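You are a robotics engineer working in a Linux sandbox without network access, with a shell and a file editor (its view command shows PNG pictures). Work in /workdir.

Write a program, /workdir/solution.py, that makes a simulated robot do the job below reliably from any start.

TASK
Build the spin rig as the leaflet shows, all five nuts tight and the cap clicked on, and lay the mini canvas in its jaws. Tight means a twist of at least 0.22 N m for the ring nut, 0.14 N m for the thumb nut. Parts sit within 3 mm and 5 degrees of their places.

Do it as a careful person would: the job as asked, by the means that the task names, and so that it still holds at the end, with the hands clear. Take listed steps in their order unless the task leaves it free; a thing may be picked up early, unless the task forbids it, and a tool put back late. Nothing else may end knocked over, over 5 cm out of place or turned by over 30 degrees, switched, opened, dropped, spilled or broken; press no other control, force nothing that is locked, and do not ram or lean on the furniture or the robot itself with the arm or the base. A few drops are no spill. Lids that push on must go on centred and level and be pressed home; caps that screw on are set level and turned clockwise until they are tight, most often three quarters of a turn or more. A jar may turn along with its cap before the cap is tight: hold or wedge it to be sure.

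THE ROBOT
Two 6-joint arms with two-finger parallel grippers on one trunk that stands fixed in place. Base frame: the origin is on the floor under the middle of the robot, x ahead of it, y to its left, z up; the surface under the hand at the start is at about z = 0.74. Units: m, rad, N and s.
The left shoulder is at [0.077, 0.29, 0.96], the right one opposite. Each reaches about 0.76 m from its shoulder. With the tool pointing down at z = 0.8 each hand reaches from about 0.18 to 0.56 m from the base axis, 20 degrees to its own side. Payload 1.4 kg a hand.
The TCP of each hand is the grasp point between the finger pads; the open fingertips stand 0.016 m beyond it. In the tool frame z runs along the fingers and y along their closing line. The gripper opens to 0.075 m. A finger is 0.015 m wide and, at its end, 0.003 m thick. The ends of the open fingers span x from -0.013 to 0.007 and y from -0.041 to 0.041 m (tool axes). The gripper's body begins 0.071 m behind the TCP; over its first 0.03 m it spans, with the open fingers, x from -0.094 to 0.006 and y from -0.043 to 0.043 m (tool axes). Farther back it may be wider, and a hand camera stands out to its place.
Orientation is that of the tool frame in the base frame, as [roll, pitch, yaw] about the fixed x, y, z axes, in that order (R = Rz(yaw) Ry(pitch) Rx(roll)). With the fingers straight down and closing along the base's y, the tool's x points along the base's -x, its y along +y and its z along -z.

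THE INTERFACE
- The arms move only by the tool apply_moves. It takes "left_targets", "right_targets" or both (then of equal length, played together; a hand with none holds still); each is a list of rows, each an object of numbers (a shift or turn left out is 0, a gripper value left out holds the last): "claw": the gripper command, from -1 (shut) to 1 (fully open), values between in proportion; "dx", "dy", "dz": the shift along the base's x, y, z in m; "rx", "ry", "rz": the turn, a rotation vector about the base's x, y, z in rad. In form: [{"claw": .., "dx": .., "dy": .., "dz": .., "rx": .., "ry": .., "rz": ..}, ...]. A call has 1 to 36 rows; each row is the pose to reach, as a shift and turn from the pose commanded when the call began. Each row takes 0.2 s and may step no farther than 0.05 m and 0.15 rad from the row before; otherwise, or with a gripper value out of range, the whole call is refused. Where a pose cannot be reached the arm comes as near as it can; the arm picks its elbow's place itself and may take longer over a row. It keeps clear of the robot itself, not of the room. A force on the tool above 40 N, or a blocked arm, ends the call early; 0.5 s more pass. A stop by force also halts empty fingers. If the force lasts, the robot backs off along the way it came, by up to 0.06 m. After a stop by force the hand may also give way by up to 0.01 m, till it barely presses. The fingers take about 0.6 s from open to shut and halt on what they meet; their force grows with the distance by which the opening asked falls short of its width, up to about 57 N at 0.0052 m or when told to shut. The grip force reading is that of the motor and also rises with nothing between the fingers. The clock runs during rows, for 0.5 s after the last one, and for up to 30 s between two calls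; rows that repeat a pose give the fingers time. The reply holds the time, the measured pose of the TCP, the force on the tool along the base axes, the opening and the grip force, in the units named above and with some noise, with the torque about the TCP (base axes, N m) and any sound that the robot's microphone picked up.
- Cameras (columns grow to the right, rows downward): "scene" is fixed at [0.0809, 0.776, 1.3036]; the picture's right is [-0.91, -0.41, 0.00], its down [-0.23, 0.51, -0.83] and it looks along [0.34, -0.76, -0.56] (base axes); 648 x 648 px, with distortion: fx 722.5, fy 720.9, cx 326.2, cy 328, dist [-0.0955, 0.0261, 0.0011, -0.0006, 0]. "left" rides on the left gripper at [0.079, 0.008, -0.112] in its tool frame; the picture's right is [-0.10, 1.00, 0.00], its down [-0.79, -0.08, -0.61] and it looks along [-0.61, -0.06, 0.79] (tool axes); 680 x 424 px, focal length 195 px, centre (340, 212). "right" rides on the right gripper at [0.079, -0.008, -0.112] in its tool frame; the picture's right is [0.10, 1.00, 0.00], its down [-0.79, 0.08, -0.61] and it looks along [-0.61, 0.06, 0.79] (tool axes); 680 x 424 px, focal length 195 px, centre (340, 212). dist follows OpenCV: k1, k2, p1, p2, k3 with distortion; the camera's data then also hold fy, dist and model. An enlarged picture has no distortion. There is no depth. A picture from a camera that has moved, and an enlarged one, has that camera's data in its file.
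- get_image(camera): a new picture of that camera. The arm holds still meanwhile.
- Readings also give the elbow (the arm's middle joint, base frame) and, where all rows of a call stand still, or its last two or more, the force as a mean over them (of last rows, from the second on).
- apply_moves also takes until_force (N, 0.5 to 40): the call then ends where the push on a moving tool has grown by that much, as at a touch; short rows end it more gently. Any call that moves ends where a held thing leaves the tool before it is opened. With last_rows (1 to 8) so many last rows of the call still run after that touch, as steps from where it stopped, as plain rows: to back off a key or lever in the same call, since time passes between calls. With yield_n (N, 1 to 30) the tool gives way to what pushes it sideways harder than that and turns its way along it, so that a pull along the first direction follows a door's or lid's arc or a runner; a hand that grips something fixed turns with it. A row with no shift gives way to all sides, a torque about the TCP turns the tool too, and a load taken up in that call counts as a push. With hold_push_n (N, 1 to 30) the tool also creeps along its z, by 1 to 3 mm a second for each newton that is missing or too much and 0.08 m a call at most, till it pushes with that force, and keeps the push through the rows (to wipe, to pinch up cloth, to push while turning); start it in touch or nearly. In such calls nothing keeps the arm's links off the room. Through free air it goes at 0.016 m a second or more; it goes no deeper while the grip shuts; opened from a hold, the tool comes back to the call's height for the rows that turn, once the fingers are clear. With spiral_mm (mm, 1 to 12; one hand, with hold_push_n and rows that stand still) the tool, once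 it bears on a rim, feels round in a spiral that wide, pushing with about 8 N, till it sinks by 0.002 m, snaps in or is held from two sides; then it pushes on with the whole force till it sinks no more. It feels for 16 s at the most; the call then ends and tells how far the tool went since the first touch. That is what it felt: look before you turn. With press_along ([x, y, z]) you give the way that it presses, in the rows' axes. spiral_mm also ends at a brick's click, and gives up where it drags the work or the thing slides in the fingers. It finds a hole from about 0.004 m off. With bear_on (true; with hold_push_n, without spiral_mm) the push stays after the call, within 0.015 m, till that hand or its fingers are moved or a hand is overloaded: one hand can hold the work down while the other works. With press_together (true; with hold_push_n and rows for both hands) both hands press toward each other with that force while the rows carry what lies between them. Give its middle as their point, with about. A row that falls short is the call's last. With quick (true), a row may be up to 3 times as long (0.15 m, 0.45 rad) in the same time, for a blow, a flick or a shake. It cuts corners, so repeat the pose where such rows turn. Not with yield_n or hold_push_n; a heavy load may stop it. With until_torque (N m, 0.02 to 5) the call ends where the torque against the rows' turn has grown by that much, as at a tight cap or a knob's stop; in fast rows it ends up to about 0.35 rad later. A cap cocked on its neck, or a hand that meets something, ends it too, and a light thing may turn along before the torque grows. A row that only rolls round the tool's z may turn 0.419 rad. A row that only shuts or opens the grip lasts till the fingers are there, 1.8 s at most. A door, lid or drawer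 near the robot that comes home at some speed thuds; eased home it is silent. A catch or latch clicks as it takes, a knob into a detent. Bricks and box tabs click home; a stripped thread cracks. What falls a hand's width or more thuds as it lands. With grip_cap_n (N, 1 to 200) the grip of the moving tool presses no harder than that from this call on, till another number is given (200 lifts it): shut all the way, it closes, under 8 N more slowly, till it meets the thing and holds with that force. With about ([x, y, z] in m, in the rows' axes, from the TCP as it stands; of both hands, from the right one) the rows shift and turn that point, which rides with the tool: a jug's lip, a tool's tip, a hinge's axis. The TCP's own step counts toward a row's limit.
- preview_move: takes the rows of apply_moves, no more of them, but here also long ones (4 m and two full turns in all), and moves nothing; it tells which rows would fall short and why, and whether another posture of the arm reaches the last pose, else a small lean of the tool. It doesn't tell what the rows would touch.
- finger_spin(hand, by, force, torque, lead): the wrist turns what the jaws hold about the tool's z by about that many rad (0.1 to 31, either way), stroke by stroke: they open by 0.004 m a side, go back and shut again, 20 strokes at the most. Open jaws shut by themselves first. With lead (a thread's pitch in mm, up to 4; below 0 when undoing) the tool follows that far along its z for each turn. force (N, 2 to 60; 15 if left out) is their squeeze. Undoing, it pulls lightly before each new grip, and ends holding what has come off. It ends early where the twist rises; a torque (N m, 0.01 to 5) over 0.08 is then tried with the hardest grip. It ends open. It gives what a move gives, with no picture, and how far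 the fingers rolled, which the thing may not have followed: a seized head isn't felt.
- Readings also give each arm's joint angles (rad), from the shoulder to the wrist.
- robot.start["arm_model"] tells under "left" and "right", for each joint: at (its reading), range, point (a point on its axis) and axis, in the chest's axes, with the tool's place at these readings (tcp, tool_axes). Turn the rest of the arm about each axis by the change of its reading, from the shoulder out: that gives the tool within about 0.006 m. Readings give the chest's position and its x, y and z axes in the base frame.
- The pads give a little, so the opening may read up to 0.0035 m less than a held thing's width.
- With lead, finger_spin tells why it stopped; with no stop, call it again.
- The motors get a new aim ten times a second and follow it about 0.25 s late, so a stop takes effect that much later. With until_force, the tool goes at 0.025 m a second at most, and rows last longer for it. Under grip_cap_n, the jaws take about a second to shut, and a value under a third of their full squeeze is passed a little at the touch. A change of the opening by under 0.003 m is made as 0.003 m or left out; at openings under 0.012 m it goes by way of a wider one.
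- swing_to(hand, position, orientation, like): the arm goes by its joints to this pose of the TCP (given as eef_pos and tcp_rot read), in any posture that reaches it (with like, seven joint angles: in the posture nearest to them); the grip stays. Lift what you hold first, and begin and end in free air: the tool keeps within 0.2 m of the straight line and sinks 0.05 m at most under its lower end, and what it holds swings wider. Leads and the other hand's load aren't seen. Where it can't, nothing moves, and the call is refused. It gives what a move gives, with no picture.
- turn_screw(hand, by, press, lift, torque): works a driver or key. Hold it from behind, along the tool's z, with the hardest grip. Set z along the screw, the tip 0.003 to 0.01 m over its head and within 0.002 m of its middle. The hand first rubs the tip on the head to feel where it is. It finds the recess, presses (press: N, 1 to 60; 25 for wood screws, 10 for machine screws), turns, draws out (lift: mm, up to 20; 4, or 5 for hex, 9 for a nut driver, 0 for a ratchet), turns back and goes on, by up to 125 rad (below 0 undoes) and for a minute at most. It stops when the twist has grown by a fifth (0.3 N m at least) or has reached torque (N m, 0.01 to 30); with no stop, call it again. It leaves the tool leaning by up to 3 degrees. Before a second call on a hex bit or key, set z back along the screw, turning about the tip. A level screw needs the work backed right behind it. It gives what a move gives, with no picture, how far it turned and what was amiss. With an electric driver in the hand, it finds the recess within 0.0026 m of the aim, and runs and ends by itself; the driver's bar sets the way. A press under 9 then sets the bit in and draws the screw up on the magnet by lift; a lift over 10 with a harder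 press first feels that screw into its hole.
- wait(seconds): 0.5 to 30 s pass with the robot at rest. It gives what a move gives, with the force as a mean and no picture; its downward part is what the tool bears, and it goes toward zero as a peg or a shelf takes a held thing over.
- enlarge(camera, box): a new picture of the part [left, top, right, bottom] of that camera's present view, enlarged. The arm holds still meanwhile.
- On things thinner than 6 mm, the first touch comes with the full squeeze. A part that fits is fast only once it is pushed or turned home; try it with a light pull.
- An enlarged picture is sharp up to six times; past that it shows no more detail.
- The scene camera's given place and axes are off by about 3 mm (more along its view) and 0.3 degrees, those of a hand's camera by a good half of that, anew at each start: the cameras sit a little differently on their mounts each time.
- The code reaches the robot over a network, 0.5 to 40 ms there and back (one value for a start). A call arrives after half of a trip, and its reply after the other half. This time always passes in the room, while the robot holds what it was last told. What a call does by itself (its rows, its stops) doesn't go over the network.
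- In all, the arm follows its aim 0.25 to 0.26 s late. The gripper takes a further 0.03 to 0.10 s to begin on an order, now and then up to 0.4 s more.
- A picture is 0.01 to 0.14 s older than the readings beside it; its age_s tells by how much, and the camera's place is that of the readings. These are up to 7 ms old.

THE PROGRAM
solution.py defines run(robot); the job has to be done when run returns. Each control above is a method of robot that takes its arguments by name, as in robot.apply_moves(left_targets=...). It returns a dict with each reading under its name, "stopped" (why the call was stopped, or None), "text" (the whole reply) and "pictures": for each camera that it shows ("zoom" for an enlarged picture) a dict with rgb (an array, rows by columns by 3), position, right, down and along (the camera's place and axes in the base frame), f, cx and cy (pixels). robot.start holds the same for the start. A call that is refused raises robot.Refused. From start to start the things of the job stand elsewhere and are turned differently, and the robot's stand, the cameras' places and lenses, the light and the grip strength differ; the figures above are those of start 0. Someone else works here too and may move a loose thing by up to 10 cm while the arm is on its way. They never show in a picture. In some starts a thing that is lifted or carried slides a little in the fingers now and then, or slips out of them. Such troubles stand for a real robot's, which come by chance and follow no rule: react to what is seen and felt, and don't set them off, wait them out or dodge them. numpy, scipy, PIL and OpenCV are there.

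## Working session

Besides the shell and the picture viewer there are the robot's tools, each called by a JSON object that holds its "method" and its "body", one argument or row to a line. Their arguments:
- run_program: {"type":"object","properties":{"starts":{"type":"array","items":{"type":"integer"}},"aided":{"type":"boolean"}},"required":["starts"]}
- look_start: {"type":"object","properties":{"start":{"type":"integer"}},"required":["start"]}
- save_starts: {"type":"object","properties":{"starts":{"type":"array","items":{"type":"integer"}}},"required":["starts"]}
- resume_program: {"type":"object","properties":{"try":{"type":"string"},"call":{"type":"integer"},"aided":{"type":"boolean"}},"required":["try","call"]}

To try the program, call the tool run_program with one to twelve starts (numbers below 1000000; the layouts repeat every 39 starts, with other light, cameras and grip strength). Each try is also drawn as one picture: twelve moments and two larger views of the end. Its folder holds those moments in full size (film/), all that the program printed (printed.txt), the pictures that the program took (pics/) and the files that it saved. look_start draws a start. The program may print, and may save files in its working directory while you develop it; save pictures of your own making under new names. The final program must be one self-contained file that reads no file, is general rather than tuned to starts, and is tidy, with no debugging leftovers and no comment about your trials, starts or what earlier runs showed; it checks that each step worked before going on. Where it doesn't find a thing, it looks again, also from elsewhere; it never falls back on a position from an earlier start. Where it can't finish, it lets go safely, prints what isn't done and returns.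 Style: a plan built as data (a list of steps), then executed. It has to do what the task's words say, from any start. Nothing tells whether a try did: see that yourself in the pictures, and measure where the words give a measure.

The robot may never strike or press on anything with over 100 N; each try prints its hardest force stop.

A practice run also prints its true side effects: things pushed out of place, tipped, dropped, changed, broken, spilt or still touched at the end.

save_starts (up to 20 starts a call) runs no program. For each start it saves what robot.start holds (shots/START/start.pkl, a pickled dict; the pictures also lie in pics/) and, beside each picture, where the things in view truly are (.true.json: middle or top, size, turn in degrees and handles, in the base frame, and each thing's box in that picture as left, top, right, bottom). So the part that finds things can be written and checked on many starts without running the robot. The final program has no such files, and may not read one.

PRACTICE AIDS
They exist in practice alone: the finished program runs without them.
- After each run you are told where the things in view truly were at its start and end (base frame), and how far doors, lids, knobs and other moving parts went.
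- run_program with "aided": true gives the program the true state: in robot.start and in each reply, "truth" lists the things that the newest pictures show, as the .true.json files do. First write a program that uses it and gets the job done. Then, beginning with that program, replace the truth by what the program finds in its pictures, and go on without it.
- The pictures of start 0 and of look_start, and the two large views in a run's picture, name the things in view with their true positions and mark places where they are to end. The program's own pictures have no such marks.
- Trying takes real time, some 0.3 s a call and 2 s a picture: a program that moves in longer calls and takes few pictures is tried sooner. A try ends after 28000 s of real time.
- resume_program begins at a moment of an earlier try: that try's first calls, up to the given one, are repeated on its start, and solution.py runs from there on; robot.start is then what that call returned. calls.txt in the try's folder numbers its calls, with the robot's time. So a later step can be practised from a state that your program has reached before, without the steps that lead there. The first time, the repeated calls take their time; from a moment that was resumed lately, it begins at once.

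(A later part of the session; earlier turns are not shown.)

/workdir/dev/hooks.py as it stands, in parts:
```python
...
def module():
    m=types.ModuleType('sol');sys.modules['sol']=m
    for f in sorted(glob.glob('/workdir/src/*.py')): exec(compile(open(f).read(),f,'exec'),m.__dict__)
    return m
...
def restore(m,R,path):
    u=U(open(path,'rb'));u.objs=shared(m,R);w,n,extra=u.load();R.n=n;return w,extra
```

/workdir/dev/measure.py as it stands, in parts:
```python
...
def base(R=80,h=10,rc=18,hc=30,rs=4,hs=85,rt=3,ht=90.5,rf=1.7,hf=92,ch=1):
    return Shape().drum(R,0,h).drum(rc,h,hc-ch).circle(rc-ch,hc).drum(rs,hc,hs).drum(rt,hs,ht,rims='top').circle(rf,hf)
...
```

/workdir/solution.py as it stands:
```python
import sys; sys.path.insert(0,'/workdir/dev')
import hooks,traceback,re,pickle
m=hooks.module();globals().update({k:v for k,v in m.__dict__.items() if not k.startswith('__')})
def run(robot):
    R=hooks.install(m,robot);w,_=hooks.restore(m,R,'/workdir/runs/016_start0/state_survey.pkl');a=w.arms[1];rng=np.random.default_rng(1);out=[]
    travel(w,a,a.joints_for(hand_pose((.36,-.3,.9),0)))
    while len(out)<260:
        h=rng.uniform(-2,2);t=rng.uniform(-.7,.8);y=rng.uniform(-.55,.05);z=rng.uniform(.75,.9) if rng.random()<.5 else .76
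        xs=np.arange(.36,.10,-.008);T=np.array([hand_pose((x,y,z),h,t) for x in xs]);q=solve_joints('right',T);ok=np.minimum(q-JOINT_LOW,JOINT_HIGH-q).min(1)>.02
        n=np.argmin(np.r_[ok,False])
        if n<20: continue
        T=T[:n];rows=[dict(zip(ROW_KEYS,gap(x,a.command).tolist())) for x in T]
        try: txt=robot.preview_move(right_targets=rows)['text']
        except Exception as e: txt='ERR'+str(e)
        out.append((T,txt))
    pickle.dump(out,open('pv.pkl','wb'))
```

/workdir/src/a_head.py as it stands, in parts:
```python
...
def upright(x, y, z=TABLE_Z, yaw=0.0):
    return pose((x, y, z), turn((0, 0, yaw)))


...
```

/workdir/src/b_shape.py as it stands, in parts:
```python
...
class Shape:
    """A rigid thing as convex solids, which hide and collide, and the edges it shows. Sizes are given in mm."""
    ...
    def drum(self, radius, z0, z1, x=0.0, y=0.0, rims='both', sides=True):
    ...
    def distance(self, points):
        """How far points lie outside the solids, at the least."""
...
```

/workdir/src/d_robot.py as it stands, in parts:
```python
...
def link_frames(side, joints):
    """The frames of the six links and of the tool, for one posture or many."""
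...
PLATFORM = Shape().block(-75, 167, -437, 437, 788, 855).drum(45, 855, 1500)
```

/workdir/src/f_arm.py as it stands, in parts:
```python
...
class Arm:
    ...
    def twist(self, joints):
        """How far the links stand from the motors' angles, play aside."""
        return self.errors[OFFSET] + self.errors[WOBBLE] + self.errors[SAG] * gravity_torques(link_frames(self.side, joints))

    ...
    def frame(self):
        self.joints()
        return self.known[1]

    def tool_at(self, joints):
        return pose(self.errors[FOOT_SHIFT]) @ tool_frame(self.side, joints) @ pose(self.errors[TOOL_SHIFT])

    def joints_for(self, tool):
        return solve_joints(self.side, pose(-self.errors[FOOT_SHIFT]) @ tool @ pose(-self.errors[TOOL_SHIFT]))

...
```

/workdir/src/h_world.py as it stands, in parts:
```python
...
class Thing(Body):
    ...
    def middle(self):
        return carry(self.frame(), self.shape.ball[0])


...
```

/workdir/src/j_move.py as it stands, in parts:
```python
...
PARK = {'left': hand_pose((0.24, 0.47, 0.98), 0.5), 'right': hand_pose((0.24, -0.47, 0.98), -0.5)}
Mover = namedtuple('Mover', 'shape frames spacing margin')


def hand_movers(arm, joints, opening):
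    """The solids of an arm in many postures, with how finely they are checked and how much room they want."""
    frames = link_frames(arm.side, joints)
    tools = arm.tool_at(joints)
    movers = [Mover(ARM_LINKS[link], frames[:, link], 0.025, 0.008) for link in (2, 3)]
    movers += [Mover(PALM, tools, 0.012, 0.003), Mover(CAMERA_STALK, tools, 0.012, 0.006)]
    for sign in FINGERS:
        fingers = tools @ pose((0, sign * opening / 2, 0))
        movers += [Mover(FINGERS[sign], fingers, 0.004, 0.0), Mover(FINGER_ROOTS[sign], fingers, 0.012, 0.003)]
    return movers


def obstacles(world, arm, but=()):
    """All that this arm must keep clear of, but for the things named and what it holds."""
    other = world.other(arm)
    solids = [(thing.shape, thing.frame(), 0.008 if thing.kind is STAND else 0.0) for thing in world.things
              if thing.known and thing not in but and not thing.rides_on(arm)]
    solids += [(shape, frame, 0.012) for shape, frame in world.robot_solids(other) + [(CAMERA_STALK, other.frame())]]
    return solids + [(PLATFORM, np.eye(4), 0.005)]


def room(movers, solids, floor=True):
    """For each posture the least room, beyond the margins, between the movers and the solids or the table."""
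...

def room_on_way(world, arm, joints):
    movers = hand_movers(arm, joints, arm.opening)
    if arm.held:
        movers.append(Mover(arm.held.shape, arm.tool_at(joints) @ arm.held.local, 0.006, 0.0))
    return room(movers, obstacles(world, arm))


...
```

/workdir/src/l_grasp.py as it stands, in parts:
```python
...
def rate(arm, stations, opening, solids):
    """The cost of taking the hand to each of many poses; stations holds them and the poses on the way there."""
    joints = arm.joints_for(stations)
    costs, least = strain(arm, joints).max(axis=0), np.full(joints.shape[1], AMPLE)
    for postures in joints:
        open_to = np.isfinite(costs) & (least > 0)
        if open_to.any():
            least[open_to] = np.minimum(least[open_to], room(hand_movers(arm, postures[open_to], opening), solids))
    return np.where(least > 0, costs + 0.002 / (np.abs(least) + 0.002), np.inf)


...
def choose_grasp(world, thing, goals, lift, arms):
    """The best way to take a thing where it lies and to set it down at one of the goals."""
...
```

```bash
cd /workdir; export OMP_NUM_THREADS=1 OPENBLAS_NUM_THREADS=1
python - <<'E'
p='src/d_robot.py';s=open(p).read()
s+="PEDESTALS = Shape().drum(68, 855, 1060, 60, 300).drum(68, 855, 1060, 60, -300)\n"
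open(p,'w').write(s)
p='src/j_move.py';s=open(p).read()
s=s.replace('''def hand_movers(arm, joints, opening):
    """The solids of an arm in many postures, with how finely they are checked and how much room they want."""
    frames = link_frames(arm.side, joints)
    tools = arm.tool_at(joints)
''','''def hand_movers(frames, tools, opening):
    """The solids of an arm in many postures, with how finely they are checked and how much room they want."""
''')
s=s.replace("    return solids + [(PLATFORM, np.eye(4), 0.005)]","    return solids + TRUNK")
s=s.replace("Mover = namedtuple","TRUNK = [(PLATFORM, np.eye(4), 0.002), (PEDESTALS, np.eye(4), 0.0)]\nMover = namedtuple")
s=s.replace('''def room_on_way(world, arm, joints):
    movers = hand_movers(arm, joints, arm.opening)
    if arm.held:
        movers.append(Mover(arm.held.shape, arm.tool_at(joints) @ arm.held.local, 0.006, 0.0))
    return room(movers, obstacles(world, arm))
''','''def hand_room(arm, joints, opening, solids):
    """The room that an arm has in many postures. The robot shuns its trunk by the motors' angles, so these count too."""
    read = link_frames(arm.side, joints - arm.twist(joints))
    return np.minimum(room(hand_movers(link_frames(arm.side, joints), arm.tool_at(joints), opening), solids),
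                      room(hand_movers(read, read[:, 6], opening), TRUNK, False))


def room_on_way(world, arm, joints):
    solids = obstacles(world, arm)
    least = hand_room(arm, joints, arm.opening, solids)
    if arm.held:
        least = np.minimum(least, room([Mover(arm.held.shape, arm.tool_at(joints) @ arm.held.local, 0.006, 0.0)], solids))
    return least
''')
open(p,'w').write(s)
p='src/l_grasp.py';s=open(p).read()
s=s.replace("room(hand_movers(arm, postures[open_to], opening), solids))","hand_room(arm, postures[open_to], opening, solids))")
s=s.replace('''    for postures in joints:
''','''    for cameras in stations[:3] @ arm.camera.local:
        sight_lines = np.linspace(stations[0, :, :3, 3], cameras[:, :3, 3], 12)
        costs[PLATFORM.distance(sight_lines.reshape(-1, 3)).reshape(12, -1).min(axis=0) < 0.003] += 1.5
    for postures in joints:
''')
open(p,'w').write(s)
E
cp dev/t_thread.py solution.py
python - <<'E'
import sys; sys.path.insert(0,'dev')
import hooks,time,numpy as np
m=hooks.module();m.LOG=print
class R: pass
w,_=hooks.restore(m,R(),'runs/016_start0/state_survey.pkl');base=w.one(m.BASE);base.fitted=True
for t in w.all(m.WASHER)+[w.one(m.CAGE),w.one(m.WIDE_WASHER),*w.all(m.JAW),*w.all(m.THUMB_NUT)]:
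    t0=time.time();turns=np.array([m.upright(0,0,.06,a) for a in np.arange(24)*15*m.DEG])
    c=m.choose_grasp(w,t,base.frame()@turns,.05,w.arms)
    print(t.kind.name,t.middle()*1000,'%.1fs'%(time.time()-t0),c and ('%.2f'%c.cost,c.arm.side,c.arm.joints_for(t.frame()@c.grasp.tool),(t.frame()@c.grasp.tool)[:3,2]))
E
```

```text
bearing washer [ 185.1 -315.1  754.6] 0.2s ('0.99', 'right', array([-0.1,  0.6,  2.3,  0.8,  0. , -0.1]), array([-0.5,  0. , -0.9]))
bearing washer [ 203.2 -209.   753.6] 0.6s ('0.91', 'right', array([ 0.3,  0.5,  2.4,  0.6, -0.2,  0.5]), array([-0.3,  0.1, -0.9]))
ball cage [ 200.3 -263.4  753.6] 0.4s ('0.91', 'right', array([ 0. ,  0.5,  2.4,  0.6, -0.1,  0.3]), array([-0.3,  0.1, -0.9]))
wide washer [ 196.4 -370.1  753.6] 0.2s ('0.82', 'right', array([-0.4,  0.5,  2.3,  0.6,  0. , -0.1]), array([-0.3,  0.1, -0.9]))
jaw [357.9 -99.7 760. ] 0.5s ('0.71', 'right', array([0.6, 0.8, 1.6, 0.8, 0. , 0.2]), array([ 0., -0., -1.]))
jaw [ 329.4 -421.8  760. ] 0.2s ('0.61', 'right', array([-0.4,  0.5,  2.2,  0.5,  0. , -0.5]), array([ 0., -0., -1.]))
jaw [200.6 -91.4 760.1] 0.2s ('0.85', 'right', array([ 0.7,  0.6,  2.1,  0.6, -0.1,  0.7]), array([-0.2, -0. , -1. ]))
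jaw [502.8 -44.5 760. ] 0.2s ('0.86', 'right', array([ 0.5,  1.1,  1. ,  0.8, -0.2, -0.8]), array([ 0.1,  0.3, -0.9]))
thumb nut [342.3 342.1 746. ] 0.5s ('0.77', 'left', array([ 0.2,  0.5,  2.1,  0.5, -0. , -0.1]), array([-0.,  0., -1.]))
thumb nut [284.7 370.2 746. ] 0.4s ('0.79', 'left', array([ 0.3,  0.4,  2.3,  0.4, -0. , -0.2]), array([-0., -0., -1.]))
thumb nut [177.1  11.8 746. ] 0.2s ('5.92', 'right', array([ 1. ,  0.7,  1.9,  0.7, -0.1,  1. ]), array([-0.2, -0. , -1. ]))
thumb nut [484.  392.7 746. ] 0.3s ('0.83', 'left', array([ 0.2,  1. ,  1.2,  0.9,  0. , -0.3]), array([-0., -0., -1.]))
```

```bash
cd /workdir && ls && wc -l src/*.py dev/*.py && ls runs
```

```text
dev
out
pics
runs
shots
solution.py
src
start0
tools
    93 src/a_head.py
   130 src/b_shape.py
   180 src/c_view.py
    86 src/d_robot.py
    69 src/e_belief.py
   176 src/f_arm.py
    92 src/g_parts.py
    94 src/h_world.py
   213 src/i_find.py
   143 src/j_move.py
   123 src/k_look.py
   103 src/l_grasp.py
    93 src/m_handle.py
    28 dev/an2.py
    17 dev/an3.py
     4 dev/an4.py
    47 dev/armerr.py
    28 dev/armfit.py
    28 dev/base0.py
   130 dev/c_view_old.py
    11 dev/chk.py
    12 dev/col.py
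    62 dev/det.py
    10 dev/det2.py
    14 dev/det3.py
    13 dev/draw.py
    30 dev/fing.py
    22 dev/fing2.py
    56 dev/hooks.py
    26 dev/lay.py
     9 dev/lib.py
    88 dev/measure.py
    38 dev/play.py
    21 dev/pv.py
    31 dev/t_thread.py
  2320 total
002_start0
003_start0
004_start0
005_start0
006_start0
007_start1
008_start1
009_start0
010_start0
011_start0
012_start0
012_start1
012_start6
013_start0
013_start1
013_start6
013_start9
014_start0
014_start1
014_start11
014_start14
014_start6
014_start9
015_start0
015_start1
015_start11
015_start14
015_start6
015_start9
016_start0
016_start11
016_start6
017_start0
018_start0
```

```bash
cd /workdir && cat src/a_head.py src/b_shape.py src/c_view.py
```

```text
"""Builds the spin rig of the leaflet with two arms and lays the mini canvas in its jaws."""
import itertools
from collections import namedtuple
from functools import cached_property, lru_cache

import cv2
import numpy as np
from scipy.linalg import block_diag
from scipy.spatial import ConvexHull
from scipy.spatial.transform import Rotation

MM = 1e-3
DEG = np.pi / 180
TABLE_Z = 0.74
UP = np.array([0.0, 0.0, 1.0])


class Trouble(Exception):
    """Something did not work; the step may be tried again."""


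# ---------------------------------------------------------------- rigid motions

def turn(vector):
    return cv2.Rodrigues(np.asarray(vector, float))[0]


def turn_vector(matrix):
    return Rotation.from_matrix(matrix).as_rotvec()


def pose(position=(0, 0, 0), rotation=None):
    out = np.eye(4)
    out[:3, 3] = position
    if rotation is not None:
        out[:3, :3] = rotation
    return out


def upright(x, y, z=TABLE_Z, yaw=0.0):
    return pose((x, y, z), turn((0, 0, yaw)))


def inverse(frame):
    return pose(-frame[:3, :3].T @ frame[:3, 3], frame[:3, :3].T)


def carry(frame, points):
    return np.asarray(points, float) @ frame[:3, :3].T + frame[:3, 3]


def nudged(frame, step):
    """The frame shifted by step[:3] and turned about its own origin by step[3:], in its parent's axes."""
    return pose(frame[:3, 3] + step[:3], turn(step[3:6]) @ frame[:3, :3])


def shifted(frame, shift):
    return pose(frame[:3, 3] + shift, frame[:3, :3])


def gap(goal, frame):
    """The step that nudges frame onto goal."""
    return np.r_[goal[:3, 3] - frame[:3, 3], turn_vector(goal[:3, :3] @ frame[:3, :3].T)]


def length(vector):
    return float(np.linalg.norm(vector))


def unit(vector):
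    return np.asarray(vector, float) / max(length(vector), 1e-12)


def wrap(angle, period=2 * np.pi):
    return (angle + period / 2) % period - period / 2


def yaw_of(frame):
    return float(np.arctan2(frame[1, 0] - frame[0, 1], frame[0, 0] + frame[1, 1]))


def angle_between(a, b):
    return float(np.arctan2(length(np.cross(a, b)), np.dot(a, b)))


def aligning(a, b):
    """The smallest rotation that takes direction a to direction b."""
    return turn(unit(np.cross(a, b)) * angle_between(a, b))


def doubts(sideways, height, tilt, yaw):
    """Standard deviations of a pose, given in mm and degrees."""
    return np.array([sideways * MM, sideways * MM, height * MM, tilt * DEG, tilt * DEG, yaw * DEG])
# ---------------------------------------------------------------- shapes

class Shape:
    """A rigid thing as convex solids, which hide and collide, and the edges it shows. Sizes are given in mm."""

    def __init__(self):
        self.drums, self.hulls, self.corners = [], [], []
        self.circles, self.lines, self.sides = [], [], []

    def circle(self, radius, z, x=0.0, y=0.0):
        self.circles.append(np.array([x, y, z, radius]) * MM)
        return self

    def drum(self, radius, z0, z1, x=0.0, y=0.0, rims='both', sides=True):
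        drum = np.array([x, y, radius, z0, z1]) * MM
        self.drums.append(drum)
        if sides:
            self.sides.append(drum)
        for z in {'both': (z0, z1), 'top': (z1,), 'foot': (z0,), 'none': ()}[rims]:
            self.circle(radius, z, x, y)
        return self

    def line(self, a, b):
        self.lines.append(np.array([a, b], float) * MM)
        return self

    def hull(self, corners):
        corners = np.array(corners, float) * MM
        self.hulls.append(np.unique(np.round(ConvexHull(corners).equations, 7), axis=0))
        self.corners.append(corners)
        return self

    def prism(self, outline, y0, y1):
        """A convex outline of (x, z) corners drawn out along y."""
        for (xa, za), (xb, zb) in zip(outline, outline[1:] + outline[:1]):
            self.line((xa, y0, za), (xa, y1, za))
            for y in (y0, y1):
                self.line((xa, y, za), (xb, y, zb))
        return self.hull([(x, y, z) for x, z in outline for y in (y0, y1)])

    def block(self, x0, x1, y0, y1, z0, z1):
        """A box whose edges are not looked for."""
        return self.hull(list(itertools.product((x0, x1), (y0, y1), (z0, z1))))

    def box(self, x0, x1, y0, y1, z0, z1):
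        return self.prism([(x0, z0), (x1, z0), (x1, z1), (x0, z1)], y0, y1)

    def edges(self, eye, spacing):
        """Points on all edges that an eye at this place may see, with their directions."""
        points, ways = [], []
        for x, y, z, radius in self.circles:
            count = int(np.clip(2 * np.pi * radius / spacing, 10, 120))
            a = (np.arange(count) + 0.5) * 2 * np.pi / count
            points.append(np.c_[x + radius * np.cos(a), y + radius * np.sin(a), np.full(count, z)])
            ways.append(np.c_[-np.sin(a), np.cos(a), np.zeros(count)])
        lines = list(self.lines)
        for x, y, radius, z0, z1 in self.sides:
            away = np.hypot(eye[0] - x, eye[1] - y)
            if away > radius * 1.05:
                for side in (-1, 1):
                    a = np.arctan2(eye[1] - y, eye[0] - x) + side * np.arccos(radius / away)
                    lines.append(np.array([[x + radius * np.cos(a), y + radius * np.sin(a), z] for z in (z0, z1)]))
        for a, b in lines:
            count = int(np.clip(length(b - a) / spacing, 1, 50))
            points.append(a + np.outer((np.arange(count) + 0.5) / count, b - a))
            ways.append(np.tile(unit(b - a), (count, 1)))
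        return np.vstack(points), np.vstack(ways)

    def hides(self, eye, points, margin):
        """Which points lie behind the solids, grown by margin, as seen from eye."""
        rays = points - eye
        rays[np.abs(rays) < 1e-9] = 1e-9
        hidden = np.zeros(len(points), bool)
        for x, y, radius, z0, z1 in self.drums:
            ex, ey = eye[0] - x, eye[1] - y
            a = rays[:, 0] ** 2 + rays[:, 1] ** 2
            b = ex * rays[:, 0] + ey * rays[:, 1]
            root = b * b - a * (ex * ex + ey * ey - (radius + margin) ** 2)
            half = np.sqrt(np.maximum(root, 0))
            ta, tb = (z0 - margin - eye[2]) / rays[:, 2], (z1 + margin - eye[2]) / rays[:, 2]
            enter = np.maximum(np.maximum((-b - half) / a, np.minimum(ta, tb)), 0)
            leave = np.minimum(np.minimum((-b + half) / a, np.maximum(ta, tb)), 1)
            hidden |= (root > 0) & (enter < leave)
        for planes in self.hulls:
            speed = rays @ planes[:, :3].T
            speed[np.abs(speed) < 1e-12] = 1e-12
            t = (margin - planes[:, 3] - planes[:, :3] @ eye) / speed
            enter = np.maximum(np.where(speed < 0, t, 0).max(axis=1), 0)
            leave = np.minimum(np.where(speed > 0, t, 1).min(axis=1), 1)
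            hidden |= enter < leave
        return hidden

    def distance(self, points):
        """How far points lie outside the solids, at the least."""
        out = np.full(len(points), np.inf)
        for x, y, radius, z0, z1 in self.drums:
            across = np.hypot(points[:, 0] - x, points[:, 1] - y) - radius
            along = np.maximum(z0 - points[:, 2], points[:, 2] - z1)
            outside = np.hypot(np.maximum(across, 0), np.maximum(along, 0))
            out = np.minimum(out, outside + np.minimum(np.maximum(across, along), 0))
        for planes in self.hulls:
            out = np.minimum(out, (points @ planes[:, :3].T + planes[:, 3]).max(axis=1))
        return out

    @lru_cache(None)
    def skin(self, spacing):
        """Points all over the solids, about this far apart."""
        points = []
        for x, y, radius, z0, z1 in self.drums:
            heights = np.linspace(z0, z1, int((z1 - z0) / spacing) + 2)
            rings = [(radius, z) for z in heights] + [(r, z) for r in np.arange(0, radius, spacing) for z in (z0, z1)]
            for r, z in rings:
                a = np.linspace(0, 2 * np.pi, max(int(2 * np.pi * r / spacing), 8), endpoint=False)
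                points.append(np.c_[x + r * np.cos(a), y + r * np.sin(a), np.full(len(a), z)])
        for corners in self.corners:
            points.insert(0, corners)
            for triangle in corners[ConvexHull(corners).simplices]:
                n = int(np.ptp(triangle, axis=0).max() / spacing) + 1
                points.append(np.array([(i, j, n - i - j) for i in range(n + 1) for j in range(n + 1 - i)]) @ triangle / n)
        points = np.vstack(points)
        _, first = np.unique(np.round(points / (0.6 * spacing)), axis=0, return_index=True)
        return np.vstack(self.corners + [points[first]])

    @cached_property
    def ball(self):
        """Middle and radius of a ball round the shape."""
        points = np.vstack(self.corners + [[(x + r * np.cos(a), y + r * np.sin(a), z) for a in np.arange(8) * np.pi / 4
                                            for z in (z0, z1)] for x, y, r, z0, z1 in self.drums])
        middle = (points.min(axis=0) + points.max(axis=0)) / 2
        return middle, np.linalg.norm(points - middle, axis=1).max()
# ---------------------------------------------------------------- pictures and edge fitting

class View:
    """A picture with its pinhole camera."""

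    def __init__(self, rgb, focal, centre):
        self.rgb, self.focal, self.centre = np.ascontiguousarray(rgb[:, :, :3]), float(focal), np.array(centre, float)
        self.height, self.width = self.rgb.shape[:2]
        self.tone = cv2.GaussianBlur(np.sqrt(self.rgb.astype(np.float32) + 12) * 16, (0, 0), 0.7)

    @classmethod
    def of(cls, picture):
        return cls(picture['rgb'], picture['f'], (picture['cx'] - 0.5, picture['cy'] - 0.5))

    @cached_property
    def halved(self):
        even = self.rgb[:self.height // 2 * 2, :self.width // 2 * 2]
        return View(cv2.resize(even, None, fx=0.5, fy=0.5, interpolation=cv2.INTER_AREA), self.focal / 2,
                    (self.centre - 0.5) / 2)

    def level(self, halvings):
        return self.halved.level(halvings - 1) if halvings > 0 else self

    def project(self, points):
        return points[..., :2] / np.maximum(points[..., 2:], 1e-3) * self.focal + self.centre

    def rays(self, pixels):
        flat = (np.asarray(pixels, float) - self.centre) / self.focal
        return np.concatenate([flat, np.ones(flat.shape[:-1] + (1,))], axis=-1)

    def holds(self, pixels, border=2):
        return ((pixels[..., 0] > border) & (pixels[..., 0] < self.width - 1 - border)
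                & (pixels[..., 1] > border) & (pixels[..., 1] < self.height - 1 - border))

    def steps_across(self, pixels, normals, reach):
        """How sharply the colour changes along each normal, at whole pixels from -reach to reach."""
        offsets = np.arange(-reach - 1, reach + 2)
        tangents = normals[:, ::-1] * (1, -1)
        line = pixels[:, None] + offsets[None, :, None] * normals[:, None]
        profile = sum(sample(self.tone, line + k * tangents[:, None]) for k in (-1.5, 0, 1.5)) / 3
        return np.linalg.norm(profile[:, 2:] - profile[:, :-2], axis=2) / 2


def sample(image, pixels):
    return cv2.remap(image, pixels.astype(np.float32), None, cv2.INTER_LINEAR, borderMode=cv2.BORDER_REPLICATE)


Term = namedtuple('Term', 'view shape frame blockers')
Term.__doc__ = 'A shape at a pose before the camera of a view; blockers are (shape, pose, margin) of what may hide it.'
Fit = namedtuple('Fit', 'steps information pull support counts')
EDGE_FLOOR = 2.0


def may_cover(a, frame_a, b, frame_b):
    """Whether two shapes before a camera may cover one another."""
    def cone(shape, frame):
        middle = carry(frame, shape.ball[0])
        return unit(middle), np.arcsin(shape.ball[1] / length(middle)) if length(middle) > shape.ball[1] else np.pi
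    (way_a, half_a), (way_b, half_b) = cone(a, frame_a), cone(b, frame_b)
    return way_a @ way_b > np.cos(min(half_a + half_b, np.pi)) - 1e-9


def unhidden(seen, blockers):
    """Which points before the camera no blocker hides."""
    keep = np.ones(len(seen), bool)
    for shape, frame, margin in blockers:
        back = inverse(frame)
        keep &= ~shape.hides(back[:3, 3], carry(back, seen), margin)
    return keep


def visible_edges(term, spacing=5.0):
    """The edge points of a term that are in sight: their places before the camera, pixels and normals."""
    view, shape, frame, blockers = term
    eye = inverse(frame)[:3, 3]
    points, ways = shape.edges(eye, spacing * max(frame[2, 3], 0.05) / view.focal)
    seen, ways = carry(frame, points), ways @ frame[:3, :3].T
    pixels = view.project(seen)
    along = view.project(seen + ways * 0.1 * MM) - pixels
    size = np.linalg.norm(along, axis=1)
    keep = (seen[:, 2] > 0.03) & view.holds(pixels, 3) & (size * seen[:, 2] > 0.025 * MM * view.focal)
    keep[keep] = unhidden(seen[keep], [(shape, frame, -0.15 * MM)] + blockers)
    return seen[keep], pixels[keep], (along[keep] / size[keep, None])[:, ::-1] * (1, -1)


def edge_slopes(view, seen, normals, origin):
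    """How far edge points move across their edges, in pixels, when their shape is nudged."""
    across = normals * view.focal / seen[:, 2:]
    by_shift = np.c_[across, -(across * seen[:, :2]).sum(axis=1) / seen[:, 2]]
    return np.c_[by_shift, np.cross(seen - origin, by_shift)]


def nearest_edges(view, pixels, normals, reach):
    """For each point the offset of the likeliest edge along its normal, and a weight for it."""
    steps = view.steps_across(pixels, normals, reach + 1)
    middle = steps[:, 1:-1]
    peak = (middle >= steps[:, :-2]) & (middle > steps[:, 2:]) & (middle > EDGE_FLOOR)
    offsets = np.arange(-reach, reach + 1)
    merit = peak * middle / (middle + 12) * np.exp(-0.5 * (offsets / (0.7 * reach)) ** 2)
    best = merit.argmax(axis=1)
    rows = np.arange(len(best))
    before, at, after = steps[rows, best], steps[rows, best + 1], steps[rows, best + 2]
    fine = 0.5 * (before - after) / np.minimum(before - 2 * at + after, -1e-6)
    return offsets[best] + np.clip(fine, -0.5, 0.5), (merit[rows, best] > 0) * at / (at + 6)


def fit_edges(terms, cov, rounds, start=None):
    """Nudges the terms till they lie on the edges in their pictures.

    cov tells how far, and how much together, they are expected to be off. rounds lists how often the picture
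    is halved and how many of its pixels far an edge is sought.
    """
    count = len(terms)
    steps = np.zeros((count, 6)) if start is None else np.array(start, float).reshape(count, 6)
    information, pull = np.zeros((count, 6, 6)), np.zeros((count, 6))
    support, counts = np.zeros(count), np.zeros(count, int)
    for halvings, reach in rounds:
        frames, found = [nudged(term.frame, step) for term, step in zip(terms, steps)], []
        for i, term in enumerate(terms):
            view = term.view.level(halvings)
            others = [(other.shape, frames[j], -0.15 * MM) for j, other in enumerate(terms) if j != i
                      and other.view is term.view and may_cover(term.shape, frames[i], other.shape, frames[j])]
            seen, pixels, normals = visible_edges(Term(view, term.shape, frames[i], term.blockers + others),
                                                  3.0 if halvings else 4.0)
            counts[i], support[i], information[i], pull[i] = len(seen), 0, 0, 0
            if len(seen):
                offsets, weights = nearest_edges(view, pixels, normals, reach)
                support[i] = np.mean((weights > 0.3) * (np.abs(offsets) < 1.3))
                slopes = edge_slopes(view, seen, normals, frames[i][:3, 3])
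                found.append((i, slopes, offsets + slopes @ steps[i], weights * min(1.0, np.sqrt(40 / len(seen)))))
        for scale in np.array([1.0, 0.6, 0.4, 0.3]) * max(reach, 3):
            for i, slopes, goal, weights in found:
                trusted = slopes.T * weights / (1 + ((goal - slopes @ steps[i]) / scale) ** 2) ** 2
                information[i], pull[i] = trusted @ slopes, trusted @ goal
            steps = np.linalg.solve(np.eye(6 * count) + cov @ block_diag(*information), cov @ pull.ravel()).reshape(-1, 6)
    return Fit(steps, information, pull, support, counts)


def search_edges(term, cov, rng, draws=700):
    """Draws nudges of one term as cov expects them and narrows down on the one that meets the most edges."""
    best, spread = np.zeros(6), 1.3
    values, vectors = np.linalg.eigh(cov)
    root, place = vectors * np.sqrt(np.maximum(values, 0)), np.zeros(6)
    for _ in range(4):
        frame = nudged(term.frame, best)
        seen, pixels, normals = visible_edges(term._replace(frame=frame))
        if len(seen) < 8:
            break
        stride = len(seen) // 120 + 1
        seen, normals = seen[::stride], normals[::stride]
        wander = spread * np.sqrt(np.mean(np.sum((edge_slopes(term.view, seen, normals, frame[:3, 3]) @ root) ** 2, axis=1)))
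        if wander < 1.0:
            break
        halvings = int(np.clip(np.log2(max(wander, 1) / 3), 0, np.log2(max(np.ptp(pixels, axis=0).max() / 24, 1))))
        view = term.view.level(min(halvings, 3))
        places = place + np.vstack([np.zeros(6), spread * rng.standard_normal((draws, 6))])
        moves = places @ root.T - best
        turned = np.einsum('kij,nj->kni', Rotation.from_rotvec(moves[:, 3:]).as_matrix(), seen - frame[:3, 3])
        spots = view.project(turned + frame[:3, 3] + moves[:, None, :3])
        contrast = np.linalg.norm(sample(view.tone, spots + normals) - sample(view.tone, spots - normals), axis=2)
        merit = np.mean(contrast / (contrast + 20), axis=1) - 0.002 * np.sum(places[:, values > 1e-9] ** 2, axis=1)
        place = places[merit.argmax()]
        best, spread = root @ place, spread * 0.45
    return best


def search_all(terms, cov, stride, rng, draws):
    """Searches for one body after the other, each narrowing down the next. stride terms in a row show the same body."""
    start, counts = np.zeros(len(cov)), np.reshape([len(visible_edges(term)[0]) for term in terms], (-1, stride))
    for body in np.argsort(-counts.max(axis=1)):
        index = body * stride + counts[body].argmax()
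        own, frames = slice(6 * index, 6 * index + 6), [nudged(term.frame, step) for term, step in zip(terms, start.reshape(-1, 6))]
        others = [(terms[i].shape, frames[i], 0.0) for i in range(0, len(terms), stride) if i != body * stride
                  and may_cover(terms[i].shape, frames[i], terms[index].shape, frames[index])]
        term = terms[index]._replace(frame=frames[index], blockers=terms[index].blockers + others)
        if counts[body].max() >= 12:
            gain = cov[:, own] @ np.linalg.inv(cov[own, own] + np.diag(doubts(0.02, 0.02, 0.02, 0.02) ** 2))
            start = start + gain @ search_edges(term, cov[own, own], rng, draws)
            cov = cov - 0.93 * gain @ cov[own]
    return start
```

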